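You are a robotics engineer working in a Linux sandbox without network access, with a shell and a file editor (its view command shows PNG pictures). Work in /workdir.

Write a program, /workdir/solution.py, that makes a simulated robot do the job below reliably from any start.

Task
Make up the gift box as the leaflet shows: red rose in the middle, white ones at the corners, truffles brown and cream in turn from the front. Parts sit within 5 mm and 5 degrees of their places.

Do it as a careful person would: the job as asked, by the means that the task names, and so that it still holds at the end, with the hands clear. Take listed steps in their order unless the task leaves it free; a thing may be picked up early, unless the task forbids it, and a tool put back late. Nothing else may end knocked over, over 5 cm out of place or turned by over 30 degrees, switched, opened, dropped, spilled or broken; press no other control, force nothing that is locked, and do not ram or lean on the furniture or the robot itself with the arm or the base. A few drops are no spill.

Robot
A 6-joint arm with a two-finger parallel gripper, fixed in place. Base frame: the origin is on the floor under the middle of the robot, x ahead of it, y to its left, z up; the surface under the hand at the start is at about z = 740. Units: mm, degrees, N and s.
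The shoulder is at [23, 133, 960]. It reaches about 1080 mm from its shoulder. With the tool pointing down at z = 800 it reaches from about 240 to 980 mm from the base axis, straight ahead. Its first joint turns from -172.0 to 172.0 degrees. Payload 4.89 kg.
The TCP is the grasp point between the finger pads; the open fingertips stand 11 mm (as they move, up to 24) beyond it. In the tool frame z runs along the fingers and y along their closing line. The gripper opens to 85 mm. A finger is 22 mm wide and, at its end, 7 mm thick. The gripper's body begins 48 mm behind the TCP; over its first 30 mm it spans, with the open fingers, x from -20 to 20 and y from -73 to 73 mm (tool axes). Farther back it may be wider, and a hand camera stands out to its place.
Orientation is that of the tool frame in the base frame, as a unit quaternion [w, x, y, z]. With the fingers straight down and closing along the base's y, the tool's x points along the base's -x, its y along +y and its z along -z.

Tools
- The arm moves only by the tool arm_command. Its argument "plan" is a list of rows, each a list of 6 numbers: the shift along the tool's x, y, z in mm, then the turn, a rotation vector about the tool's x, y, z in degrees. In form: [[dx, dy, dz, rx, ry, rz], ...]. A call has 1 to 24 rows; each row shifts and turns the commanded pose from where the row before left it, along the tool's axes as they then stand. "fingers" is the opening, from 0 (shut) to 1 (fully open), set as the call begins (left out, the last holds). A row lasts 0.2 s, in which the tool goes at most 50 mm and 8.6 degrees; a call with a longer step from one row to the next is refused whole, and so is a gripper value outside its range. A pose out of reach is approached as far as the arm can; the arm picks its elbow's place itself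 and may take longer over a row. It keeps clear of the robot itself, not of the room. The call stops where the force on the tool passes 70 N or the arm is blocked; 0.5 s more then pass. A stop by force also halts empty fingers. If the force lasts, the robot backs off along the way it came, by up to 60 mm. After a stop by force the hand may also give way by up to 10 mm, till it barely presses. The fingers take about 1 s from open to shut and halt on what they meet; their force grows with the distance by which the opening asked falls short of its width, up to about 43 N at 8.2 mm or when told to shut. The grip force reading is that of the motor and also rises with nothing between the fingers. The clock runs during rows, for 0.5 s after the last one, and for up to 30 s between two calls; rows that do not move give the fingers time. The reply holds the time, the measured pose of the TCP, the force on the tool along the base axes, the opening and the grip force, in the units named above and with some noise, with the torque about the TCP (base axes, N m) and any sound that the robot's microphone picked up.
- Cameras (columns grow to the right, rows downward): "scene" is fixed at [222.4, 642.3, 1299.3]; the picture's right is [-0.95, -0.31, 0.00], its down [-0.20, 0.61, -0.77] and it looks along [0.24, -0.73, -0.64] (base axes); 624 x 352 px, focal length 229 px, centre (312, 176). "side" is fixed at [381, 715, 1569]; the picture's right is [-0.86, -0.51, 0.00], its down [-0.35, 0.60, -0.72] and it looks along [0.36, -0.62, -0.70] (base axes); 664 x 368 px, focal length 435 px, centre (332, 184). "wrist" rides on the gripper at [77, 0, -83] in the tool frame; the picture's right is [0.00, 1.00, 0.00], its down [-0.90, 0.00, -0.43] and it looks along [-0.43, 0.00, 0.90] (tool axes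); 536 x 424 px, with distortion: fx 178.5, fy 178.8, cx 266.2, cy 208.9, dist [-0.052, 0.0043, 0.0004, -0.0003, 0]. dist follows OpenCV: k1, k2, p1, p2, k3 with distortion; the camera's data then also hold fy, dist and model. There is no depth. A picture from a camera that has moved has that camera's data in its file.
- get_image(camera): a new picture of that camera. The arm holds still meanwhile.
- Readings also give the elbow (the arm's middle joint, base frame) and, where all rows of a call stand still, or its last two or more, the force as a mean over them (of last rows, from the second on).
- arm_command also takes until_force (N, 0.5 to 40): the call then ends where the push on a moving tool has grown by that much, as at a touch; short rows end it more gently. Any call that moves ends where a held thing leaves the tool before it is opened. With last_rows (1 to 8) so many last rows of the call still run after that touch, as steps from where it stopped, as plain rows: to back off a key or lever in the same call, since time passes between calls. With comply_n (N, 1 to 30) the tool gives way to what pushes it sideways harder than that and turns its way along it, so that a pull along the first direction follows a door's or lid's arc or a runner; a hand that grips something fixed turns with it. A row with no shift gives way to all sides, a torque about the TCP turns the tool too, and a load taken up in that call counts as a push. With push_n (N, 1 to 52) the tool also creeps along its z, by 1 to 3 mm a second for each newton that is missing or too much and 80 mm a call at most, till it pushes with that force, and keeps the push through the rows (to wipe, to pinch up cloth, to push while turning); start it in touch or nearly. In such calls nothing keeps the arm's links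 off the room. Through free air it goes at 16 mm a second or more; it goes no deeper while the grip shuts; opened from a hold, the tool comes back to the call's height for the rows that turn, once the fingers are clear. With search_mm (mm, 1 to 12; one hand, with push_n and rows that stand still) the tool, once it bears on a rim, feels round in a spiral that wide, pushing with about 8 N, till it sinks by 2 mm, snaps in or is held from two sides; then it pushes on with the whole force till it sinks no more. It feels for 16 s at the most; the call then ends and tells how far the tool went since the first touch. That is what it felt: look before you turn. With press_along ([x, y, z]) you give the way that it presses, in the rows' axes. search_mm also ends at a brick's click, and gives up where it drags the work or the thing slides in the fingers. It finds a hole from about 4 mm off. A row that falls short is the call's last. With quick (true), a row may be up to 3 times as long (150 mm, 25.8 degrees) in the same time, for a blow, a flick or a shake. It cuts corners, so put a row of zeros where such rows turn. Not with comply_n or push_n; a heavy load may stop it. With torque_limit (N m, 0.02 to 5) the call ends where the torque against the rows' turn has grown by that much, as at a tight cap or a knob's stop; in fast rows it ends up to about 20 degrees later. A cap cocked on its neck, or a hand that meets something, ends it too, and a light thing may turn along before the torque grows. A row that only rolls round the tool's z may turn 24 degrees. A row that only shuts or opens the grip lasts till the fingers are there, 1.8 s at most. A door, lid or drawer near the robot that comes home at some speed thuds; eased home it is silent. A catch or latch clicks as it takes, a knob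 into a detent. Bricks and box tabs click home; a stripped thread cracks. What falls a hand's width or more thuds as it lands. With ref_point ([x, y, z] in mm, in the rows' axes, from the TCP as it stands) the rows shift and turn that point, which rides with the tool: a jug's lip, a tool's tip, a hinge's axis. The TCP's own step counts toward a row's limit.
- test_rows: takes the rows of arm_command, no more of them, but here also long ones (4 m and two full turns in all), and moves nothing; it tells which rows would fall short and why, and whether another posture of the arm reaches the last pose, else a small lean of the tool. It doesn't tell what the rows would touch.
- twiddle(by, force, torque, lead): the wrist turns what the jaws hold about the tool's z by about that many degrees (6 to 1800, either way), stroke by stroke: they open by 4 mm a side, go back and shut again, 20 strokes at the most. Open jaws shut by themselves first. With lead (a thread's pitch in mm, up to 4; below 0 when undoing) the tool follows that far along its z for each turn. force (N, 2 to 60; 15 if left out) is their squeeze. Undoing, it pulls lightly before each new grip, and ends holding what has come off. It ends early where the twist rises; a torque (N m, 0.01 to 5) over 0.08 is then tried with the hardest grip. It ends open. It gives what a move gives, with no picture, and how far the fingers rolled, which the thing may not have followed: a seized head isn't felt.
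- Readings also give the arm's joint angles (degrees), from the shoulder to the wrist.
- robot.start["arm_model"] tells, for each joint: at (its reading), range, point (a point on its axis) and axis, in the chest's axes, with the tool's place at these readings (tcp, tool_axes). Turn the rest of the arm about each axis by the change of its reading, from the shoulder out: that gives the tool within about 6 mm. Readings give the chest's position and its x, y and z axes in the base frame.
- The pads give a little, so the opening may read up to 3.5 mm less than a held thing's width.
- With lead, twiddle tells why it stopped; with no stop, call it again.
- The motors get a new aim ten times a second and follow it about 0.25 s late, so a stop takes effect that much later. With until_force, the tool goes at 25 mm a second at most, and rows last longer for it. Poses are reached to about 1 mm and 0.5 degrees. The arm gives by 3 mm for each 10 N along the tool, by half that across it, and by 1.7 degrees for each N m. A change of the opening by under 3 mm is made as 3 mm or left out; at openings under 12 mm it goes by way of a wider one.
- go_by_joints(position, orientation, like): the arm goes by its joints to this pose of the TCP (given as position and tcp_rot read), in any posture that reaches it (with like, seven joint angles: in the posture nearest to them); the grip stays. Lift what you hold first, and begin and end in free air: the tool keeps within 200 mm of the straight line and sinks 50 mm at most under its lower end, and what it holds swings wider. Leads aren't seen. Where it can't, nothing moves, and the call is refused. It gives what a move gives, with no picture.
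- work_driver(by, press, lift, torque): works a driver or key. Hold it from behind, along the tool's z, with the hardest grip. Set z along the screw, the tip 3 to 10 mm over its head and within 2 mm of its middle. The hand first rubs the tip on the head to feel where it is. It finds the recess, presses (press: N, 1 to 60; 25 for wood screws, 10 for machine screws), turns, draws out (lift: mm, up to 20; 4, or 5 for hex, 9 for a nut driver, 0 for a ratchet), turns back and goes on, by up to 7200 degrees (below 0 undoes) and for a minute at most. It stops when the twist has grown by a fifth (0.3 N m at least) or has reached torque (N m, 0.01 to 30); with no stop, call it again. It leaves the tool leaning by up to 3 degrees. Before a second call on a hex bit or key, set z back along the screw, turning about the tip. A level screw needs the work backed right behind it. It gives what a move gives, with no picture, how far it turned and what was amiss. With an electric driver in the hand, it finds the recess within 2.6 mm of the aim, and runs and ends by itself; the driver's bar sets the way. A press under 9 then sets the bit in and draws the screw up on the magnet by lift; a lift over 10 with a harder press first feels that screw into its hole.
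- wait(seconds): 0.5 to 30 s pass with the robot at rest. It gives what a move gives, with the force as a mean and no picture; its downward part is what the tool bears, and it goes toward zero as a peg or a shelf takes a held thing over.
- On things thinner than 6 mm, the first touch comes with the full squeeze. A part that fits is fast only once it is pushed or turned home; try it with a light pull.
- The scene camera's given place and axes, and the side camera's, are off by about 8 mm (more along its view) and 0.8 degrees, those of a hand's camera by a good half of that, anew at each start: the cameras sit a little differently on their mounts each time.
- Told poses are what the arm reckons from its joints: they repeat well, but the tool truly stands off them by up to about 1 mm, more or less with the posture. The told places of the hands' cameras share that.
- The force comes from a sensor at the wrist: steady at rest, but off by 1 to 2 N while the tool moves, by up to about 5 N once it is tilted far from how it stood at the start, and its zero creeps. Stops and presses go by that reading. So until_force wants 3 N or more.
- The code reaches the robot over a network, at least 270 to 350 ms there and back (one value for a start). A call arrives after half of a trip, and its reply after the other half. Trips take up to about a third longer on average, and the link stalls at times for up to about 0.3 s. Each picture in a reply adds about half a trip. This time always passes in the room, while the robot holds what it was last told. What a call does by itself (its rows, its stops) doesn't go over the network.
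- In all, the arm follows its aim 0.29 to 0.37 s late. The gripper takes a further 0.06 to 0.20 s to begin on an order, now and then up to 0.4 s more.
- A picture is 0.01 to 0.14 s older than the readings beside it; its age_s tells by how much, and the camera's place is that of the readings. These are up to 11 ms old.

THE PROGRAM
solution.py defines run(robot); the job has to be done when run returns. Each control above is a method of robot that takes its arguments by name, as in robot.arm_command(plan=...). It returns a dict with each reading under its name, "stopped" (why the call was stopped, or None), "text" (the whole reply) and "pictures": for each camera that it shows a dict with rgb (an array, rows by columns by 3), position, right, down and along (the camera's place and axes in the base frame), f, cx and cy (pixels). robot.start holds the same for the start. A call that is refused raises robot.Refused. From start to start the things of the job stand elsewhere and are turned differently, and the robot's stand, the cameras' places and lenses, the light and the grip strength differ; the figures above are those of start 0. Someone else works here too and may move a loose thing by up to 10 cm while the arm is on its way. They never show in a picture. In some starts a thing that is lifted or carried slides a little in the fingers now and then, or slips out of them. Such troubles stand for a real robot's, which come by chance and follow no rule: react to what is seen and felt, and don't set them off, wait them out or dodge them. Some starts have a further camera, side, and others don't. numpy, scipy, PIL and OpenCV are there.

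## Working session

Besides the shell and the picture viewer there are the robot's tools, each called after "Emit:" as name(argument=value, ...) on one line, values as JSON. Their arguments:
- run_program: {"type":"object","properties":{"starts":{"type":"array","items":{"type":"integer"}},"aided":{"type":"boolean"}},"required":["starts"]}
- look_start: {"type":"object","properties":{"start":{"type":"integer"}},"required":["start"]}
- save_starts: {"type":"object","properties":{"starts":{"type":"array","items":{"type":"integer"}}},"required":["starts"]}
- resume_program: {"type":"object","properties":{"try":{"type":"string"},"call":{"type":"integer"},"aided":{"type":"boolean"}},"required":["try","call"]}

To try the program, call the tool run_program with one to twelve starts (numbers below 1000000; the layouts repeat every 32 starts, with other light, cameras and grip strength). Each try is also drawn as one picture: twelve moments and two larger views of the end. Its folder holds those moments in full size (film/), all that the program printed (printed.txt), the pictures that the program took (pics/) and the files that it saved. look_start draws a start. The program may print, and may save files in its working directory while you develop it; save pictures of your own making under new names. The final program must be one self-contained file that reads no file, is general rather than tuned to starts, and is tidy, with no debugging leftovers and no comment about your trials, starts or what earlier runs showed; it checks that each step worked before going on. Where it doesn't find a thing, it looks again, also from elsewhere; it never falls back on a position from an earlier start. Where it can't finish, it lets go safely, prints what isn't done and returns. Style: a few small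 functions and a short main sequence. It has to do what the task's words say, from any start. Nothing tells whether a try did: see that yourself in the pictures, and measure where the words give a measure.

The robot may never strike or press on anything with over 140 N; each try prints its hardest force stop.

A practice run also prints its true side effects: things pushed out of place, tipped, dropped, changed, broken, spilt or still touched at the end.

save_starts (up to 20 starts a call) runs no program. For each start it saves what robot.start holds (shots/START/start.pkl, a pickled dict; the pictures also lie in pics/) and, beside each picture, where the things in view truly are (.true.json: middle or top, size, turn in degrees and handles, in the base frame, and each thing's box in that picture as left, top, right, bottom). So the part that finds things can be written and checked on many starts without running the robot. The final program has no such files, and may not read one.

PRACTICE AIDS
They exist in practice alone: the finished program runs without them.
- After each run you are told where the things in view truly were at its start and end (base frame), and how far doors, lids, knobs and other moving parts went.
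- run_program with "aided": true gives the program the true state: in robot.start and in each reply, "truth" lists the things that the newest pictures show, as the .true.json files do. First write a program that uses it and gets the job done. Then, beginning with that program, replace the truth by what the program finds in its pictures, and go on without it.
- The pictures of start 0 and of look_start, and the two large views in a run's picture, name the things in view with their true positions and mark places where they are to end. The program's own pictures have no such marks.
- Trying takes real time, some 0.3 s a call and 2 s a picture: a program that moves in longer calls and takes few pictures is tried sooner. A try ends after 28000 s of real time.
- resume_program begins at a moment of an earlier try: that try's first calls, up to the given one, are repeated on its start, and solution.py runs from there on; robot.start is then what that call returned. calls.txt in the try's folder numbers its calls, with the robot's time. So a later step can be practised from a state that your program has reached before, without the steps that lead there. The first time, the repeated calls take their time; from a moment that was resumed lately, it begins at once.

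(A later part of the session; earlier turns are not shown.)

```bash
cd /workdir; wc -l src/*.py; cat build.sh; cat dev/debug.py; cat tmp/inj.py
```

```text
   71 src/p1_geometry.py
  304 src/p2_vision.py
  112 src/p3_fallen.py
  183 src/p4_arm.py
  107 src/p5_parts.py
  182 src/p6_bench.py
  285 src/p7_job.py
 1244 total
#!/bin/bash
# build.sh final | build.sh [python statements]   (RES(run, call) resumes from a saved state)
cd /workdir; cat src/p[0-9]_*.py > solution.py
if [ "$1" != final ]; then cat dev/debug.py >> solution.py
python3 - "$@" <<'P'
import sys,glob,pickle,re
for a in sys.argv[1:]:
    m=re.match(r'RES\((\S+),(\d+)\)',a)
    if m:
        S=pickle.load(open(glob.glob(f'runs/{m[1]}*')[0]+'/states.pkl','rb')); a='_RESUME = %r'%S[int(m[2])]
    open('solution.py','a').write(a+'\n')
P
fi
python3 -c "import solution" && wc -l solution.py; rm -rf __pycache__ log.txt


# ================= development logging
import pickle, time, traceback
np.set_printoptions(precision=1, suppress=True, linewidth=200)
_LOG = open('log.txt', 'w'); _PICS = {}; _STATE = dict(call=0, truth=None, t=0)
def say(*a):
    _LOG.write('[%d %.0fs] ' % (_STATE['call'], _STATE['t']) + ' '.join(str(x) for x in a) + '\n'); _LOG.flush()
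def _p(T):
    if T is None: return 'None'
    tilt = np.degrees(np.arccos(min(1, abs(T[2, 2]))))
    return '(%.1f %.1f %.1f y%.1f%s)' % (*T[:3, 3], yaw_of(T), ' t%.1f' % tilt if tilt > .3 else '')
class _Robot:
    def __init__(s, r): s.r = r; s.start = r.start; s.Refused = r.Refused
    def arm_command(s, **k):
        _STATE['call'] += 1; r = s.r.arm_command(**k); _STATE['t'] = r['time']
        if r['stopped'] or 'sound' in r['text'] or 'thud' in r['text']: say('   STOP', (r['stopped'] or '')[:60], r['text'][r['text'].find('sound'):][:60] if 'sound' in r['text'] else '', r['position'], r['wrist_force'], r['moment'], r['finger_gap'])
        if 'fingers' in k: say('   grip %.1f -> %.1f f%.1f F%s' % (k['fingers'] * 85, r['finger_gap'], r['grasp_force'], r['wrist_force']))
        return r
    def get_image(s, **k):
        _STATE['call'] += 1; r = s.r.get_image(**k); _STATE['truth'] = r.get('truth'); return r
_print = print
def print(*a):
    say('PRINT', *a); _STATE['n'] = _STATE.get('n', 0) + 1
    if _STATE['n'] < 9 or 'made up' in str(a[0]): _print('[%d]' % _STATE['call'], str(a[0])[:60], end='; ')
_look = Arm.look
def _lk(s):
    v = _look(s); j = _STATE['job']
    _PICS[_STATE['call']] = dict(tool=s.pose, gap=s.gap, mount=s.mount, truth=_STATE['truth'], box=j.bench.box, held=s.load,
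                                 built=[(k.part.name, p) for k, p in j.bench.built.items()])
    return v
Arm.look = _lk
def _fmt(x):
    if isinstance(x, np.ndarray) and x.shape == (4, 4): return _p(x)
    if isinstance(x, (tuple, list)): return '[' + ' '.join(_fmt(y) for y in x[:3]) + ']'
    if isinstance(x, Shape): return x.colour
    if isinstance(x, Part): return x.name
    if isinstance(x, Step): return x.part.name
    if isinstance(x, Sighting): return x.shape.colour + _p(x.pose) + '%.2f' % x.support
    if isinstance(x, (float, np.floating)): return '%.2f' % x
    if isinstance(x, View): return 'v'
    return str(x)
def _wrap(cls, name, extra=None, pre=False):
    if not hasattr(cls, name): return
    f = getattr(cls, name)
    def g(s, *a, **k):
        if pre: say(name.upper(), *map(_fmt, a))
        r = f(s, *a, **k)
        if not pre or extra: say(' ', name, *map(_fmt, a), '->', _fmt(r), extra(s, *a) if extra else '')
        return r
    setattr(cls, name, g)
def _wrapfit(cls):
    f = cls.fit; depth = [0]
    def g(s, view, pose, *a, **k):
        r = f(s, view, pose, *a, **k)
        if not _STATE.get('searching') and not (s is BOX and a and a[0] is KNOWN): say('    fit', s.colour, 'by', _p(inv(pose) @ r[0]), '%.2f' % r[1])
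        return r
    cls.fit = g
    h = cls.search
    def k(s, *a, **kw):
        _STATE['searching'] = 1; r = h(s, *a, **kw); _STATE['searching'] = 0
        if a[2] < 290: say('    search', s.colour, _fmt(r))
        return r
    cls.search = k
_wrapfit(Shape); _wrapfit(Head); _wrapfit(Strip)
_wrap(Bench, 'find_box', lambda s: _p(s.box)); _wrap(Bench, 'calibrate', lambda s: _p(s.box) + str(at(s.arm.mount)) + str(rotvec(s.arm.mount[:3, :3])))
_wrap(Bench, 'survey', lambda s, *a: ' '.join(_fmt(x) for x in s.loose))
_wrap(Bench, 'see_built', lambda s, v, st, *a: _p(s.built.get(st)))
_wrap(Job, 'plan_grip'); _wrap(Job, 'see_stem', lambda s, *a: str(at(s.arm.load)))
_wrap(Arm, 'enter'); 
for _n in ('install', 'pull', 'put', 'inspect', 'put_back', 'lift', 'set_down'): _wrap(Job, _n, pre=True)
_tv = Arm.travel
def _travel(s, goal, *a, **k):
    if norm(coordinates(goal)[4:]) > 20: say('   lean goal', _p(goal), 'tw %.0f' % twist(goal))
    return _tv(s, goal, *a, **k)
Arm.travel = _travel
_wrap(Bench, 'hunt', lambda s, p, *a: _tr(p)); _wrap(Job, 'stands_ready')
_ins = Job.install
_SHAPES = [BOX, PLATE] + [p.shape for p in (DIVIDER, LINER, BAR, INSERT, CARD, BROWN, CREAM, RED, WHITE, PINK)]
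_SAVED = {}; _RESUME = None
def _dump(s):
    b = s.bench
    _SAVED[_STATE['call']] = pickle.dumps(dict(n=len(s.todo), mount=s.arm.mount, offsets=s.arm.offsets, box=b.box, home=b.home, built={s._all.index(k): p for k, p in b.built.items()},
        loose=[(_SHAPES.index(x.shape), x.pose, x.support) for x in b.loose], last={_SHAPES.index(k): p for k, p in b.last.items() if k in _SHAPES}))
    pickle.dump(_SAVED, open('states.pkl', 'wb'))
def _restore(s):
    r = pickle.loads(_RESUME); b = s.bench; s.arm.mount, s.arm.offsets, b.box, b.home = r['mount'], r['offsets'], r['box'], r['home']
    s.arm.read(s.arm.robot.start); b.built = {s._all[i]: p for i, p in r['built'].items()}; b.loose = [Sighting(_SHAPES[i], p, q) for i, p, q in r['loose']]
    b.last = {_SHAPES[i]: p for i, p in r.get('last', {}).items()}
    s.todo[:] = s._all[len(s._all) - r['n']:]
    b.calibrate = lambda: None; sv = b.survey; nb = b.note_beside
    def once(*a): b.survey = sv
    def once2(*a): b.note_beside = nb
    b.survey = once
    if b.sightings(PLATE): b.note_beside = once2
def _inst(s, step):
    _dump(s)
    if len(s._all) - len(s.todo) >= _LAST: raise Trouble('dev stop')
    try: _ins(s, step)
    except Trouble as t:
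        if step.part.block: raise
        print('SKIP', t)
        if s.arm.load is not None: raise
Job.install = _inst
_init = Job.__init__
def _in(s, r):
    _STATE['job'] = s; _init(s, r); s._all = list(s.todo)
    if _RESUME: _restore(s)
_LAST = 99
Job.__init__ = _in
_run = run
def run(robot):
    t = time.time()
    try: _run(_Robot(robot))
    except Exception: say(traceback.format_exc()); _print(traceback.format_exc()[-300:])
    pickle.dump(_PICS, open('pics.pkl', 'wb')); say('END real %.0f s' % (time.time() - t))
def _tr(part):
    return [(np.round(t['centre']).tolist(), t['tilt']) for t in _STATE['truth'] or [] if part.name.split()[-1] in t['name']]
def _truth(name, p):
    return min([t for t in _STATE['truth'] if name in t['name']], key=lambda t: norm(np.array(t['centre']) - p))
_put = Job.put; _DONE = set(); _RNG = []
def _inj(job, step):
    arm, bench, part = job.arm, job.bench, step.part
    if not _RNG: _RNG.append(np.random.default_rng(int(arm.robot.start['pictures']['wrist']['rgb'].sum())))
    rng = _RNG[0]; i = job._all.index(step)
    if i in _DONE or i not in _INJ: return _put(job, step)
    _DONE.add(i)
    if rng.random() > _INJ[i][2]: return _put(job, step)
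    place = bench.place(step); load = arm.load
    goal = shifted(place, UP * (TABLE + part.lift - place[2, 3])) @ inv(load)
    ca, cb = coordinates(arm.pose), coordinates(leaned(goal)); ca[2] = cb[2]
    f = np.clip(rng.uniform(*_INJ[i][:2]), 0, 1); q = ca + f * (cb - ca)
    arm.go(leaned(hand(ca[:3], ca[3], ca[4:]))); arm.go(leaned(hand(q[:3], q[3], q[4:])))
    spot = at(arm.pose @ load); arm.load = None; arm.grip(min(arm.gap + 12, 85))
    raise Astray('inj %s %.2f' % (part.name[0], f), spot)
Job.put = _inj
```

```bash
cd /workdir; cat src/p7_job.py
```

```text
# ---------------------------------------------------------------- the job

class Job:
    def __init__(self, robot):
        self.arm = Arm(robot)
        self.bench = Bench(self.arm)
        self.todo = leaflet()
        self.origin = None      # the hand's pose as it took the held part
        self.misses = []        # where the hand failed to get hold of a fallen part

    @property
    def parts(self):
        return [step.part for step in self.todo]

    def plan_grip(self, step, sighting):
        """The hand's best pose on a part: clear of other things, upright and with little left to turn."""
        part, obstacles, plans = step.part, self.bench.obstacles(but=sighting), []
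        for turn in (0, 180) if part.shape.period < 360 else (0,):
            pose = sighting.pose @ flat(yaw=turn)
            for rank, grip in enumerate(part.grips):
                upright = pose @ part.grasp(grip)
                goal = shifted(leaned(shifted(upright, UP * 45)), -UP * 45)
                lean = norm(coordinates(goal)[4:])
                if reachable(goal) and lean <= (15 if isinstance(part.shape, Head) else 2):
                    room = min(clearance(goal, part.opening, obstacles), 12)
                    turning = abs(twist(goal) - twist(self.bench.place(step) @ part.grasp(grip)))
                    cost = rank + lean - room + turning / 60 + 50 * (abs(twist(goal)) > 165)
                    plans.append((cost, len(plans), goal, pose))
        return min(plans)[2:] if plans else (None, None)

    def pull(self, part, pose):
        """Draws a part that lies out of reach nearer, with the fingertips of the leaning hand."""
        arm, top = self.arm, carry(pose, UP * part.shape.top)
        away = hard_way(hand(top + UP * 65, 0))
        outline = carry(pose, part.shape.points) - top
        far_edge = (outline @ unit(away))[abs(outline @ unit(away + 90)) < 8].max()

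        def tips(reach, lean, height):
            axes = hand(top, heading(top) + 150, -lean * unit(away + 90))[:3, :3]
            return frame(top + reach * unit(away) + UP * height - fingertip(0) * axes[:, 2], axes)

        for reach in [far_edge + 14] * int(far_edge < 45) + [20, 10, 0, -10, -20]:
            for lean in range(30, 56, 4):
                if reachable(tips(reach, lean, 26)) and reachable(tips(reach, lean, -12)):
                    arm.grip(0)
                    arm.travel(tips(reach - 40, lean, 80))
                    arm.go(tips(reach, lean, 26))
                    height = arm.lower(tips(reach, lean, -12), step=2, force=3) - 13.5
                    arm.go(tips(reach, lean, height), tips(reach - 70, lean, height), step=10)
                    return arm.go(tips(reach - 100, lean, 80))
        raise Trouble(f'the {part.name} lies out of reach')

    def take(self, step):
        arm, bench, part = self.arm, self.bench, step.part
        for _ in range(7):
            sighting = bench.locate(part, self.parts)
            goal, pose = self.plan_grip(step, sighting)
            if goal is not None:
                break
            self.pull(part, sighting.pose)
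        else:
            raise Trouble(f'the {part.name} does not come nearer')
        bench.note_beside(sighting, self.parts)
        on_part = inv(pose) @ goal
        arm.grip(part.opening)
        arm.travel(shifted(goal, UP * 45))
        pose, support = sighting.shape.fit(arm.look(), pose)
        if support < .55:
            raise Trouble(f'the {part.name} is no longer there')
        if arm.enter(pose @ on_part, part.depth) > 2.5:
            raise Trouble(f'the fingers met something at the {part.name}')
        arm.grip(part.closing)
        if arm.gap < .8 or arm.squeeze < 1.5 or abs(arm.gap - part.width) > 2 + part.width / 6:
            arm.grip(part.opening)
            raise Trouble(f'the grip missed the {part.name}')
        bench.loose.remove(sighting)
        arm.load, self.origin = inv(on_part), pose @ on_part
        arm.rise(part.lift - part.foot if part.block else 45, step=15)

    def see_stem(self):
        """Updates a rose's pose in the hand from where its stem ends, seen against the bright stand."""
        arm, views = self.arm, []
        for height in (70, 125):
            arm.travel(leaned(shifted(self.origin, UP * height)))
            views.append(arm.look())
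        tip = stem_end(views, flat(z=arm.load[2, 3]))
        if tip is None:
            raise Trouble("the rose's stem is not in sight")
        arm.load = frame(tip, Rotation.align_vectors(-tip, arm.load[:3, 2])[0].as_matrix() @ arm.load[:3, :3])

    def hover(self, step):
        """Brings the held part over its place and looks at that. Tells whether it's still under the part."""
        arm, bench, part = self.arm, self.bench, step.part
        place = bench.place(step)
        for lift in (part.lift, part.lift + 110):
            goal = shifted(place, UP * (TABLE + lift - place[2, 3])) @ inv(arm.load)
            arm.travel(leaned(goal), cruise=goal[2, 3])
            view = arm.look()
            view.cover(part.shape.corners(view.tool @ arm.load))
            if bench.see_box(view):
                if step.base and step.base.part is not LINER:
                    bench.see_built(view, step.base)
                return apart(at(place), at(bench.place(step))) < 15
        raise Trouble('the box is not where it was')

    def put(self, step):
        arm, part = self.arm, step.part
        for shift in ((0, 0), (.8, .8), (-.8, -.8), (.8, -.8), (-.8, .8)):
            if isinstance(part.shape, Head):
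                self.see_stem()
            if not (self.hover(step) or self.hover(step)):
                raise Trouble('the box keeps moving')
            place = self.bench.place(step)
            goal = place @ flat(*shift, part.drop or -2) @ inv(arm.load)
            if step.way:
                way = [place @ inv(step.place) @ pose @ inv(arm.load) for pose in step.way]
                arm.go(way[0], step=10)
                arm.settle(way[0])
                if not arm.move(*way[1:], goal, step=2.5, until_force=8):
                    arm.rise(45, step=10)
                    break
                return arm.release(part.release)
            arm.go(shifted(goal, UP * min(arm.pose[2, 3] - goal[2, 3], part.sink + 70)), step=20)
            if arm.enter(goal, part.sink + 2) < part.short:
                return arm.release(part.release)
            arm.rise(20, step=10)
        raise Trouble(f'the {part.name} does not go in')

    def put_back(self, part):
        self.arm.travel(shifted(self.origin, UP * 60))
        self.arm.enter(self.origin, 45)
        self.arm.release(part.release)

    def stands_ready(self, step, middle):
        """Whether a fallen part stands so that it can be taken as usual. If so, it counts as loose again."""
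        bench, part, pose = self.bench, step.part, middle @ inv(step.part.block.middle)
        shape, foot = (part.shape, part.foot) if bench.on_table(pose) else (part.boxed, FLOOR)
        level = abs(middle[2, 0]) < .07 and middle[2, 2] > .96 and abs(pose[2, 3] - TABLE - foot) < 7
        if not level or not (bench.on_table(pose) or part is DIVIDER and apart(at(pose), at(bench.box)) < 25):
            return False
        sighting = Sighting(shape, flat(*at(middle)[:2], TABLE + foot, yaw_of(pose)), 1)
        bench.loose.append(sighting)
        if bench.confirm(sighting):
            goal = self.plan_grip(step, sighting)[0]
            if goal is None or clearance(goal, part.opening, bench.obstacles(but=sighting)) > 3:
                return True
            bench.loose.remove(sighting)
        return False

    def lift(self, part, middle):
        """Picks a fallen part up however it lies, by a hold that hasn't failed before."""
        arm, steps = self.arm, np.arange(-160, 161, 8)
        if part is DIVIDER and abs(middle[2, 2]) < .2:      # a board that seems nearly flat is pinched as if it were
            middle = middle @ frame(axes=rot(X * np.degrees(np.arctan(middle[2, 2] / middle[2, 1]))))
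        ground = flat(*at(middle)[:2], TABLE - 10 + FLOOR * (not self.bench.on_table(middle)))
        obstacles = np.vstack([self.bench.obstacles(), carry(ground, list(product(steps, steps, [0])))])

        def cost(hold):
            pose = middle @ hold.start
            failures = sum(norm(at(pose) - place) < 20 for place in self.misses)
            return hold.cost + effort(pose, hold.opening, obstacles) + 8 * failures

        hold = min(part.holds(), key=cost)
        if cost(hold) == np.inf:
            return self.pull(part, middle @ inv(part.block.middle))
        goal = middle @ hold.start
        arm.grip(hold.opening)
        arm.travel(goal @ flat(z=-45))
        if part is INSERT:      # its wells leave the fingers little play
            pose, support = part.shape.fit(arm.look(), middle @ inv(part.block.middle), LOOSE)
            goal = pose @ part.block.middle @ hold.start if support > .6 else goal
            arm.go(goal @ flat(z=-30), step=10)
        if not arm.move(goal, step=3, until_force=4):
            arm.go(arm.pose @ flat(z=min(fingertip(hold.opening) - fingertip(hold.width) + 1.5, -1)))
        left = (inv(arm.pose) @ goal)[2, 3]
        if left < 14:
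            arm.grip(max(hold.width - 10, 0))
            if arm.gap > .8 and arm.squeeze > 1.5 and abs(arm.gap - hold.width) < 9:
                arm.load = flat(z=left) @ inv(part.block.middle @ hold.end)
                return arm.rise(60, step=10)
        self.misses.append(at(goal))
        arm.release(hold.opening - arm.gap)
        raise Trouble(f'the grip missed the fallen {part.name}')

    def set_down(self, part):
        """Sets a held part down upright, or so that it comes a step nearer to that. Gives the spot.

        A block held by its top and bottom is tipped over. A board held by its edges is laid across a corner of the
        box, where the fingers get at its faces.
        """
        arm, bench, block = self.arm, self.bench, part.block
        on_block = inv(arm.load @ block.middle)
        roll = 90 * round(np.degrees(np.arctan2(on_block[1, 2], -on_block[2, 2])) / 90)
        if part is not DIVIDER:
            roll -= np.clip(roll, -55, 55)
            places = [bench.last[TRAY] @ flat(yaw=yaw) for yaw in (0, 90, 180, 270)]
        else:
            place = flat(-94, 57, BOX.top, 45) if roll % 180 else flat(z=FLOOR)
            places = [bench.box @ place @ flat(yaw=yaw) for yaw in (0, 180)]
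        turned, obstacles = frame(axes=rot(-X * roll)), bench.obstacles()
        turned[2, 3] = -carry(turned, block.corners)[:, 2].min()
        goal = min((place @ turned @ on_block for place in places), key=lambda p: effort(p, arm.gap + 10, obstacles))
        arm.travel(leaned(shifted(goal, UP * 65)))
        arm.lower(shifted(goal, -UP * 15), step=3, force=3)
        spot = at(arm.pose @ inv(on_block))
        arm.release(10)
        return spot

    def inspect(self, step):
        """Checks from above that a part sits in its place."""
        bench, part = self.bench, step.part
        for height, turn in ((200, 0), (250, 90)):
            vantage = carry(bench.place(step), [-110 * (part is CARD), 0, part.shape.top])
            yaw = yaw_of(bench.place(step)) if part is CARD else None
            view = self.arm.look_at(vantage, height, yaw, off=5 - 10 * (part is CARD))
            bench.see_box(view)
            pose, support = part.boxed.fit(view, bench.place(step), LOOSE, (6, 4, 2.5, 1.5), least=.2)
            error = inv(bench.place(step)) @ pose
            if support > .55 and norm(at(error)[:2]) < 5 and abs(error[2, 3]) < 6 and norm(rotvec(error[:3, :3])) < 5:
                bench.built[step] = inv(bench.box) @ bench.place(step)
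                if part is not LINER:
                    bench.see_built(view, step, LYING)
                return True
        return False

    def retrieve(self, step, spot):
        """Finds a large part that has gone astray. Gives None if it stands ready, else lifts it and gives its spot."""
        middle = self.bench.hunt(step.part, spot)
        if self.stands_ready(step, middle):
            return None
        self.lift(step.part, middle)
        return at(middle)

    def install(self, step):
        """Puts one part in its place, and gets it back where it goes astray. Tells whether it's seen to sit there."""
        arm, part, spot, placed = self.arm, step.part, None, False
        for _ in range(24 if part.block else 8):
            try:
                if arm.load is not None and part.block:
                    spot = self.set_down(part)
                elif spot is None:
                    if arm.load is None:
                        self.take(step)
                    self.put(step)
                    spot, placed = at(self.bench.place(step)), True
                elif apart(spot, at(self.bench.place(step))) < 25 and self.inspect(step):
                    return True
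                elif part.block:
                    spot = self.retrieve(step, spot)
                elif placed:
                    return False
                else:
                    spot = None
            except Trouble as trouble:
                print(f'{part.name}: {trouble}')
                spot = getattr(trouble, 'spot', spot)
        raise Trouble(f'the {part.name} could not be put in its place')

    def let_go(self):
        """Puts down whatever the hand still holds, and takes the hand clear."""
        try:
            if self.arm.load is not None:
                part = self.todo[0].part
                self.set_down(part) if part.block else self.put_back(part)
            self.arm.rise(100)
        except Trouble as trouble:
            print(f'While letting go, {trouble}.')


def run(robot):
    job, unsure = Job(robot), []
    try:
        job.bench.calibrate()
        job.bench.survey(job.parts)
        while job.todo:
            if not job.install(job.todo[0]):
                unsure.append(job.todo[0].part.name)
            job.todo.pop(0)
    except (Trouble, robot.Refused) as trouble:
        print(f'Stopped, because {trouble}. Not done:', ', '.join(part.name for part in job.parts))
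    job.let_go()
    if unsure:
        print('Put in, but not seen to sit right:', ', '.join(unsure))
    elif not job.todo:
        print('The gift box is made up.')
```

```bash
cd /workdir; cat src/p1_geometry.py src/p4_arm.py
```

```text
from dataclasses import dataclass, replace
from itertools import combinations, product

import cv2
import numpy as np
from scipy import ndimage
from scipy.spatial.transform import Rotation

# ---------------------------------------------------------------- geometry (mm, degrees)

X, Y, UP = np.eye(3)
TABLE = 740
inv = np.linalg.inv
norm = np.linalg.norm


def rot(vector):
    return Rotation.from_rotvec(vector, degrees=True).as_matrix()


def rotvec(matrix):
    return Rotation.from_matrix(matrix).as_rotvec(degrees=True)


def unit(angle):
    return np.array([np.cos(np.radians(angle)), np.sin(np.radians(angle)), 0])


def heading(vector):
    return np.degrees(np.arctan2(vector[1], vector[0]))


def wrap(angle, period=360):
    return (angle + period / 2) % period - period / 2


def frame(position=(0, 0, 0), axes=np.eye(3)):
    pose = np.eye(4)
    pose[:3, :3], pose[:3, 3] = axes, position
    return pose


def flat(x=0, y=0, z=0, yaw=0):
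    return frame((x, y, z), rot(UP * yaw))


def nudge(six):
    return frame(six[:3], rot(six[3:]))


def shifted(pose, vector):
    return frame(at(pose) + vector, pose[:3, :3])


def at(pose):
    return pose[:3, 3]


def yaw_of(pose):
    return heading(pose[:3, 0])


def carry(pose, points):
    return np.asarray(points, float) @ pose[:3, :3].T + at(pose)


def apart(a, b):
    """Distance of two points, seen from above."""
    return norm(np.subtract(a[:2], b[:2]))


# ---------------------------------------------------------------- the arm

AXIS = np.array([60., 0, 960])      # the first joint, at the shoulder's height
MAST = 109                          # how far that joint turns before the arm meets its mast
CAMERA = np.array([77., 0, -82])    # in the tool frame
GRIPPER = [[12, y, 26] for y in (-16, 16)] + [[22, y, -45] for y in (-75, 75)]    # its outline when shut
CRUISE = TABLE + 225                # the TCP's height at which a load clears everything


class Trouble(Exception):
    """A step didn't go as it should."""


class Astray(Trouble):
    """A part is neither in the hand nor in its place, but somewhere near a spot."""

    def __init__(self, text, spot):
        super().__init__(text)
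        self.spot = spot


def hand(position, yaw, lean=(0, 0, 0)):
    """A pose of the TCP with the fingers down, closing across yaw, and the camera behind them."""
    return frame(position, rot(lean) @ rot(UP * yaw) @ np.diag([-1., 1, -1]))


def posture(pose):
    """The first joint's angle at a pose, and the span from the shoulder to the forearm's end."""
    wrist = at(pose) - 242 * pose[:3, 2] - AXIS
    bearing = heading(wrist) - np.degrees(np.arcsin(134 / max(norm(wrist[:2]), 134)))
    side = unit(bearing + 90)
    link = np.cross(side, pose[:3, 2])
    return bearing, norm(wrist - 134 * side + 100 * link / norm(link))


def reachable(pose):
    """Within the arm's length, and short of the mast behind it."""
    bearing, span = posture(pose)
    return abs(bearing) < MAST and span < 808


def hard_way(pose):
    """The heading in which a pose lies out of reach: outward, or round towards the mast."""
    bearing = posture(pose)[0]
    return heading(at(pose) - AXIS) + 90 * np.sign(bearing) * (abs(bearing) >= MAST)


def leaned(pose):
    """The pose with the least lean that the arm needs to get there."""
    axis = -unit(hard_way(pose) + 90)
    poses = (frame(at(pose), rot(angle * axis) @ pose[:3, :3]) for angle in range(45))
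    return next((p for p in poses if reachable(p)), pose)


def coordinates(pose):
    """Position, yaw and lean, with the yaw counted so that the last joint stays in its range."""
    axis = np.cross(-UP, pose[:3, 2])
    lean = np.degrees(axis / np.sinc(np.arccos(np.clip(-pose[2, 2], -1, 1)) / np.pi))
    bearing = posture(pose)[0]
    return np.r_[at(pose), bearing + wrap(heading(-rot(-lean) @ pose[:3, 0]) - bearing), lean]


def twist(pose):
    """About the last joint's angle at a pose."""
    return posture(pose)[0] - coordinates(pose)[3]


def clearance(pose, gap, points):
    """The least distance from the hand to things that stand up to these points."""
    x, y, z = carry(inv(pose), points).T
    up = fingertip(gap) - z
    half_width = np.minimum(gap / 2 + np.interp(up, [6, 8, 38, 60], [7, 12.5, 12.5, 40]), 75)
    half_depth = np.interp(-z, [30, 48, 78, 80], [11, 20, 20, 40])
    to_fingers = np.maximum.reduce([abs(x) - half_depth, abs(y) - half_width, -up])
    to_camera = np.maximum(np.hypot(x - CAMERA[0], y) - 32, z - CAMERA[2] - 22)
    return np.minimum(to_fingers, to_camera).min()


def effort(pose, gap, points):
    """How awkward a pose of the hand is, by its lean, the wrist's twist and the lack of room."""
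    lean, turn = norm(coordinates(pose)[4:]), abs(twist(pose))
    if lean > 66 or turn > 165 or not all(reachable(p) and posture(p)[1] > 300 for p in (pose, pose @ flat(z=-45))):
        return np.inf
    return lean / 12 + turn / 60 - min(clearance(pose, gap, points), 12)


class Arm:
    def __init__(self, robot):
        self.robot, self.mount = robot, np.eye(4)
        self.offsets = []       # of the TCP's place, as the camera's data give it, from its readings
        self.load = None        # the held part's pose in the hand
        self.read(robot.start)

    def read(self, reply):
        self.reading = frame(reply['position'], Rotation.from_quat(np.roll(reply['tcp_rot'], -1)).as_matrix())
        self.pose = shifted(self.reading, np.mean(self.offsets or [0], axis=0))
        self.gap, self.squeeze = reply['finger_gap'], reply['grasp_force']
        if self.load is not None and (self.gap < .8 or self.squeeze < 1):
            spot, self.load = at(self.pose @ self.load), None
            raise Astray('the part slipped out of the fingers', spot)
        return reply

    def move(self, *goals, step=42, **options):
        """Goes straight through the goals. Tells whether nothing stopped it."""
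        marks, path = [coordinates(p) for p in (self.pose, *goals)], [self.pose]
        for a, b in zip(marks, marks[1:]):
            turn = abs(b[3] - a[3]) + norm(b[4:] - a[4:])
            count = int(np.ceil(max(norm(b[:3] - a[:3]) / step, turn / 8)))
            path += [hand(q[:3], q[3], q[4:]) for q in np.linspace(a, b, count + 1)[1:]]
        rows = [np.r_[at(d), rotvec(d[:3, :3])].tolist() for d in (inv(a) @ b for a, b in zip(path, path[1:]))]
        for i in range(0, len(rows), 24):
            stopped = self.read(self.robot.arm_command(plan=rows[i:i + 24], **options))['stopped']
            if stopped:     # a part that only shifts in the fingers stops the call too
                return 'left the tool' in stopped and len(goals) == 1 and self.move(*goals, step=step, **options)
        return True

    def go(self, *goals, **options):
        """A move through free air, which has to arrive."""
        if not self.move(*goals, **options) or norm(at(self.pose) - at(goals[-1])) > 12:
            raise Trouble('the arm fell short of its goal')

    def travel(self, goal, cruise=CRUISE):
        """Up to a safe height, across and down to the goal. Long ways keep to the nearer end's radius."""
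        distance = apart(at(self.pose), at(goal))
        if distance < 25 and abs(twist(goal) - twist(self.pose)) < 25:
            return self.go(goal)
        way = [shifted(p, UP * max(cruise - p[2, 3], 0)) for p in (self.pose, goal)]
        near, far = sorted(way, key=lambda p: norm(at(p)[:2]))
        excess = norm(at(far)[:2]) - norm(at(near)[:2])
        if excess > 60 and distance > excess + 60:
            way.insert(1, shifted(far, -excess * unit(posture(far)[0])))
        self.go(*map(leaned, way), goal)

    def settle(self, goal):
        """Takes up what a move has left over."""
        for _ in range(3):
            error = inv(self.pose) @ goal
            if norm(at(error)[:2]) < .5 and norm(at(error)) < 1.5 and norm(rotvec(error[:3, :3])) < .3:
                return
            self.go(goal, step=10)

    def lower(self, goal, step=5, force=4):
        """Goes slowly until it touches something. Gives the height that is left."""
        self.move(goal, step=step, until_force=force)
        return self.pose[2, 3] - goal[2, 3]

    def enter(self, goal, depth):
        """Lines up over an opening that deep and goes in until it touches. Gives the height that is left."""
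        entry = shifted(goal, UP * (depth + 5))
        if self.lower(entry, step=3) < 2:
            self.settle(entry)
            self.lower(goal, step=np.clip(depth / 14, 1, 2.5))
        return self.pose[2, 3] - goal[2, 3]

    def rise(self, height, step=42):
        self.go(leaned(shifted(self.pose, UP * height)), step=step)

    def grip(self, gap):
        self.read(self.robot.arm_command(plan=[[0.] * 6], fingers=gap / 85))

    def release(self, by):
        self.load = None
        self.grip(min(self.gap + by, 85))
        self.go(leaned(self.pose @ flat(z=-40)), step=15)

    def look(self):
        picture = self.robot.get_image(camera='wrist')['pictures']['wrist']
        self.offsets.append(picture['position'] - carry(self.reading, CAMERA))
        self.pose = shifted(self.reading, self.offsets[-1])
        return View(picture, self.pose, self.gap, self.mount)

    def look_at(self, point, height, yaw=None, off=5, lean=0):
        """A picture from over a point, or from as near as the arm gets. The point lies off degrees ahead."""
        if yaw is None:
            yaw = heading(point) + np.clip(wrap(coordinates(self.pose)[3] - heading(point)), -160, 140)
        axes = hand(point, yaw, lean * unit(yaw))[:3, :3]
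        pose = frame(point - axes @ (height * rot(-off * Y)[:, 2] + CAMERA), axes)
        while not reachable(pose):
            pose = shifted(pose, -5 * unit(hard_way(pose)))
        self.travel(pose)
        return self.look()
```

```bash
cd /workdir; cat src/p5_parts.py src/p6_bench.py
```

```text
# ---------------------------------------------------------------- the parts and the leaflet's steps
# The box's x runs to the right and its y to the back, as seen from its label.

WELLS = (-65.6, -26.8, 12.1, 50.9)      # along the insert, from the front
SLOT = 80.4                             # the card's place along the insert
ROWS = (-56, 0, 56)                     # the roses' grid
FLOOR = 8                               # the box's

BOX = Shape(rectangle(268, 194, 60, wall=60) + rectangle(252, 178, 60, way=-1)[::2], 60, (0, 0, 1), 'white')
PLATE = Shape(rectangle(230, 60, 4), 4, (0, 0, 1), 'white')
BOARD = Shape(rectangle(6, 175, 50), 50, (0, 1, 0), 'wood', inset=3, grain=2)
TRAY = Shape(rectangle(168, 174, 36, wall=36, corner=9), 36, (-1, 0, .8), 'black', twins=(flat(yaw=90),))
RIM = Shape(rectangle(168, 174, 36, corner=9, sides=(-X, Y, -Y)), 36, (-.33, -.33, -.33), 'black')
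HOLES = [probe for x in ROWS for probe in circle(9, 43, -1, (x, 0), 8)]
FOAM = Shape(rectangle(159, 54, 44, wall=44) + HOLES, 44, (-.8, 1, -.2), 'green')
CUPS = [probe for y in WELLS for probe in circle(29, 38, -1, (0, y))]
GOLD = Shape(edge([28.5, -8, 38], X, 152, 38) + edge([-28.5, -8, 38], -X, 152, 38)
             + edge([0, -87, 38], -Y, 50, 38) + edge([0, 87, 50], Y, 50, 50)
             + edge([0, SLOT - 1.6, 50], Y, 50) + edge([0, SLOT + 1.6, 50], -Y, 50) + CUPS,
             38, (0, 1, -1), 'gold', period=360, inset=2.5, twins=(flat(y=WELLS[0] + WELLS[3], yaw=180),))
PAPER = Strip(rectangle(2, 55, 60), 60, None, 'pale', period=360, grain=.7)
HOLDER = [[x, y, 13.5] for x in range(-13, 48, 10) for y in range(-50, 51, 10)]     # its top, from the card in it


@dataclass(eq=False)
class Part:
    name: str
    shape: Shape
    foot: float             # its height over the table while it waits
    grips: list             # (x, y, yaw) of the hand on it
    depth: float            # of the fingertips below its top
    width: float            # between the fingers
    opening: float          # to take it
    closing: float          # the opening to ask for, which sets the squeeze
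    release: float          # how far the fingers open to let go
    sink: float             # how far the hand takes it down into the box or the part that takes it
    short: float            # how far short of that it may be felt to stop
    drop: float = 0         # how far it then slides by itself, where there's no room for the fingers
    lift: float = 100       # its height over the table while it's carried
    boxed: Shape = None     # how it looks in the box, if different
    beside: tuple = ()      # a shape next to which it waits, and the places there
    block: Block = None     # its bulk, to find and lift it after a fall

    def __post_init__(self):
        self.boxed = self.boxed or self.shape

    def grasp(self, grip):
        """The hand's pose on the part."""
        return hand([*grip[:2], self.shape.top - self.depth + fingertip(self.width)], grip[2])

    def holds(self):
        """All ways to hold its block, the usual ones among them."""
        usual = (inv(self.block.middle) @ self.grasp(grip) for grip in self.grips)
        return [*self.block.holds(), *(Hold(pose, pose, self.width, self.opening, -8) for pose in usual)]


def truffle(name, channel, colour, x):
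    ring = Shape(circle(14.6, 30) + circle(9.6, 30, -1), 30, channel, colour, 1, spots=circle(4, 30), grain=1)
    return Part(name, ring, 3.5, [(0, 0, 90)], 16.5, 25.6, 38, 21, 6, sink=13, short=4, drop=3.5, lift=120,
                beside=(PLATE, flat(x), flat(-x)))


def rose(colour, yaw):
    head = Head(circle(50, 92, wall=25), 92, None, colour, spots=circle(10, 92) + circle(22, 92), grain=1.5)
    return Part(colour + ' rose', head, 5, [(0, 0, yaw)], 28, 34, 52, 29.5, 8, sink=45, short=9, lift=130)


DIVIDER = Part('divider', BOARD, 6, [(0, 0, 90)], 25, 6, 20, 0, 8, sink=52, short=20,
               boxed=replace(BOARD, channel=(1, 0, -1)), block=Block((175, 6, 50), 90))
LINER = Part('liner', TRAY, 0, [(82.6, 0, 90)], 17, 2.8, 20, 0, 11, sink=20, short=4, drop=32,
             boxed=RIM, block=Block((168, 174, 36), hollow=True))
BAR = Part('foam bar', FOAM, 0, [(0, 0, 0)], 17, 47.6, 62, 44, 10, sink=25, short=4, drop=23,
           boxed=replace(FOAM, edges=rectangle(159, 54, 44, sides=(X, -X)) + HOLES), block=Block((159, 54, 44), 0, HOLES))
INSERT = Part('insert', GOLD, 0, [(0, -7.35, 180), (0, -7.35, 0)], 14, 16.4, 30, 0, 11, sink=52, short=20,
              block=Block((174, 57, 38), 90, CUPS, topsy=False))
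CARD = Part('card', PAPER, 6.5, [(0, 0, 90), (0, 0, -90)], 20, 1.6, 20, 0, 12, sink=12, short=6, lift=120,
            boxed=Shape(edge([.8, 0, 60], X, 50), 60, (0, 0, 1), 'pale', inset=3),
            beside=(BOARD, flat(-33)))
BROWN = truffle('brown truffle', (1, 0, -.8), 'brown', 29)
CREAM = truffle('cream truffle', (0, -.5, -.5), 'pale', 87)
RED, WHITE, PINK = rose('red', 4), rose('white', 8), rose('pink', 0)


@dataclass(eq=False)
class Step:
    part: Part
    place: np.ndarray       # on its base
    base: 'Step' = None     # the step whose part takes it; the box if None
    way: tuple = ()         # poses on its base through which it goes in, if not straight down


def tuck(row):
    """A bar's way into the loose liner: the left end dips in and draws the liner up to it, then the right follows."""
    marks = (4, .95, 62, 8), (4, .95, 40, 8), (-4.2, .95, 40, 8), (-4.2, .95, 27, 0), (1.5, 1, 27, 0)
    return [nudge([x, share * row, z, 0, -tilt, 0]) for x, share, z, tilt in marks]


def leaflet():
    liner, insert = Step(LINER, flat(-38.3, 0, FLOOR)), Step(INSERT, flat(95, 0, FLOOR))
    bars = {row: Step(BAR, flat(0, row, 4), liner, tuck(row)) for row in sorted(ROWS, key=abs, reverse=True)}
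    truffles = [Step(part, flat(0, y, 22), insert) for part, y in zip((BROWN, CREAM, BROWN, CREAM), WELLS)]
    card = Step(CARD, flat(0, SLOT, 38, 90), insert)
    roses = [Step(part, flat(x, 0, -1, 45), bars[row]) for off_middle, part in ((0, RED), (2, WHITE), (1, PINK))
             for row in ROWS[::-1] for x in ROWS if np.count_nonzero([x, row]) == off_middle]
    return [Step(DIVIDER, flat(56, 0, FLOOR)), liner, *bars.values(), insert, *truffles, card, *roses]


# ---------------------------------------------------------------- finding things

@dataclass(eq=False)
class Sighting:
    shape: Shape
    pose: np.ndarray
    support: float


class Bench:
    """What the camera has found: the box, the parts in it and the loose ones around it."""

    def __init__(self, arm):
        self.arm, self.box, self.built, self.loose = arm, None, {}, []
        self.last = {}          # for each shape, where one was last looked for

    def find_box(self):
        ahead = heading(at(self.arm.pose if self.box is None else self.box))
        for turn in (0, -30, 30, -60, 60, 15, -15, 45, -45):
            spot = flat(*740 * unit(ahead + turn)[:2], TABLE)
            view = self.arm.look_at(at(spot), 430, ahead + turn)
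            for pose, support in BOX.search(view, spot, 300, slack=FREE)[:1]:
                if support > (.45 if self.built else .65):
                    facing = heading(at(pose)) - 90
                    self.box = flat(*at(pose)[:2], TABLE, facing + wrap(yaw_of(pose) - facing, 180))
                    return
        raise Trouble('the box is not in sight')

    def calibrate(self):
        """Finds how the camera sits on the hand, from views all round the box."""
        for _ in range(3):
            self.find_box()
            views = []
            for height, yaw, lean, x in ((240, 90, 0, 0), (240, -90, 0, 0), (150, -45, -15, 0), (170, 0, 0, 50),
                                         (170, 0, 0, -50), (150, 45, 15, 0)):
                middle = carry(self.box, [x, 0, BOX.top])
                views.append(self.arm.look_at(middle, height, yaw_of(self.box) + 90 + yaw, lean=lean))
                found = BOX.search(views[-1], self.box, 25, 5, FREE)[:1] or [(self.box, 0)]
                self.arm.mount, self.box = calibrate(views, BOX, [self.box] * (len(views) - 1) + [found[0][0]])
                if min(BOX.fit(view, self.box, KNOWN)[1] for view in views) < .6:
                    break
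            else:
                self.home = self.box
                return
        raise Trouble('the views of the box disagree')

    def on_table(self, pose):
        """Whether a place is neither in the box nor on the leaflet behind it."""
        x, y, _ = abs(carry(inv(self.box), at(pose)))
        across, back, _ = carry(inv(self.home), at(pose))
        return (x > 134 or y > 97) and back < 135 + 1.2 * max(abs(across) - 150, 0)

    def survey(self, parts, radius=800, turn=0):
        """Looks over the whole table for these parts."""
        wanted = {part.shape: part.foot for part in parts if part.shape.grain > 1} | {PLATE: 0}
        self.loose = [s for s in self.loose if s.shape not in wanted]
        for offset in (27, 9, -9, -27, -45):
            azimuth = heading(at(self.home)) + offset + turn
            spot = radius * unit(azimuth) + UP * TABLE
            view = self.arm.look_at(spot, 390, azimuth - 90, off=0)
            for shape, foot in wanted.items():
                for pose, support in shape.search(view, frame(spot + UP * foot), 380, count=6):
                    if support > .6 and self.on_table(pose):
                        self.note(Sighting(shape, pose, support - apart(at(pose), spot) / 3000))
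        for plate in self.sightings(PLATE)[:1]:
            self.note_beside(plate, parts)

    def note(self, new):
        same = [s for s in self.loose if s.shape is new.shape and apart(at(s.pose), at(new.pose)) < 35]
        self.loose = [s for s in self.loose if s not in same] + [max([new, *same], key=lambda s: s.support)]

    def sightings(self, *shapes):
        """The likeliest first, and among sure ones the nearest."""
        return sorted((s for s in self.loose if s.shape in shapes),
                      key=lambda s: (-min(s.support, .75), norm(at(s.pose))))

    def look_closely(self, shape, pose, radius=130):
        """The pose of a thing that should be near this one, from straight above it; or None."""
        height = max(TABLE + 250 - pose[2, 3] - shape.top, 150)
        for rise in (0, 110):
            for _ in range(3):
                view = self.arm.look_at(carry(pose, UP * shape.top), height + rise)
                found = [p for p, support in shape.search(view, pose, radius)
                         if support > .65 and self.on_table(p) == self.on_table(pose)]
                if not found:
                    break
                nearest = min(found, key=lambda p: apart(at(p), at(pose)) // 20)
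                shift, pose, rise = apart(at(nearest), at(pose)), nearest, 0
                if shift < 12:
                    return pose
        return None

    def confirm(self, sighting):
        pose = self.look_closely(sighting.shape, sighting.pose)
        self.last[sighting.shape] = sighting.pose if pose is None else pose
        if pose is None:
            self.loose.remove(sighting)
        else:
            sighting.pose, sighting.support = pose, 1
        return pose is not None

    def locate(self, part, parts):
        """A fresh sighting of a part. Looks over the table again, from elsewhere, where it's missing."""
        for again in ((740, 9), (860, -9), None):
            for sighting in self.sightings(part.shape, part.boxed):
                if self.confirm(sighting):
                    return sighting
            if again:
                self.survey(parts, *again)
        if part.block and part.shape in self.last:
            raise Astray(f'no {part.name} stands upright', at(self.last[part.shape]))
        raise Trouble(f'no {part.name} is in sight')

    def note_beside(self, sighting, parts):
        """Notes the parts that wait next to a thing, whose x is taken to point away from the robot."""
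        base = sighting.pose @ flat(yaw=180 * (sighting.pose[:3, 0] @ at(sighting.pose) < 0))
        for part in {part for part in parts if part.beside[:1] == (sighting.shape,)}:
            self.loose = [s for s in self.loose if s.shape is not part.shape]
            for spot in part.beside[1:]:
                pose = base @ spot
                pose[2, 3] = TABLE + part.foot
                self.loose.append(Sighting(part.shape, pose, 1))

    def obstacles(self, but=None):
        """Points on the tops of all other things, and on the leaflet."""
        leaflet = [[x, 150 + .5 * z, z] for x in range(-260, 261, 20) for z in range(0, 261, 20)]
        loose = [carry(s.pose, s.shape.points) for s in self.loose if s is not but and s.support > .7]
        loose += [carry(s.pose, HOLDER) for s in self.sightings(PAPER)]
        built = [carry(self.box @ pose, step.part.shape.points) for step, pose in self.built.items()]
        return np.vstack([carry(self.home, leaflet), carry(self.box, BOX.points), *loose, *built])

    def see_box(self, view):
        """Updates the box's pose from a view. Tells whether it was there."""
        for step, pose in self.built.items():
            if isinstance(step.part.shape, Head):
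                view.cover(step.part.shape.corners(self.box @ pose))
        found = [BOX.fit(view, self.box, least=.2)]
        if found[0][1] < .75:
            found += BOX.search(view, self.box, 130, 45)
        pose, support = max(found, key=lambda f: f[1])
        if support > .6:
            self.box = pose
        return support > .6

    def see_built(self, view, step, slack=KNOWN):
        for other, pose in self.built.items():
            if other.base is step:
                view.cover(other.part.shape.corners(self.box @ pose))
        pose, support = step.part.boxed.fit(view, self.box @ self.built[step], slack, least=.2)
        if support > .5:
            self.built[step] = inv(self.box) @ pose
        return support > .5

    def view_from_side(self, spot, turn, side, shape):
        """A picture of a spot on the table, without the hand and the known things of a shape."""
        yaw = heading(spot) + turn
        view = self.arm.look_at(np.r_[spot[:2], TABLE] + 130 * side * unit(yaw + 90), 300, yaw, off=7)
        view.cover(carry(view.tool, GRIPPER))
        others = [s.pose for s in self.sightings(shape) if s.support > .7]
        for pose in others + [self.box @ pose for step, pose in self.built.items() if step.part.shape is shape]:
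            view.cover(shape.corners(pose))
        return view

    def hunt(self, part, spot):
        """The pose of the middle of a part that has fallen near a spot."""
        self.arm.rise(40)
        self.arm.grip(0)
        self.see_box(self.arm.look_at(carry(self.box, UP * BOX.top), 260))
        for turn in (45, 20, 70):
            views = [self.view_from_side(spot, turn - back, side, part.shape)
                     for back, side in ((0, 1), (0, -1), (45, 0), (90, -1), (90, 1))]
            middle, score = part.block.find(views, part.shape.colour, self.box, spot)
            if score > .6 and apart(at(middle), spot) < 90:
                return middle
            spot = at(middle) if score > .6 else spot
        raise Trouble(f'the fallen {part.name} is not in sight')

    def place(self, step):
        """Where a step's part belongs, in the base frame."""
        return self.box @ self.built.get(step.base, np.eye(4)) @ step.place
```

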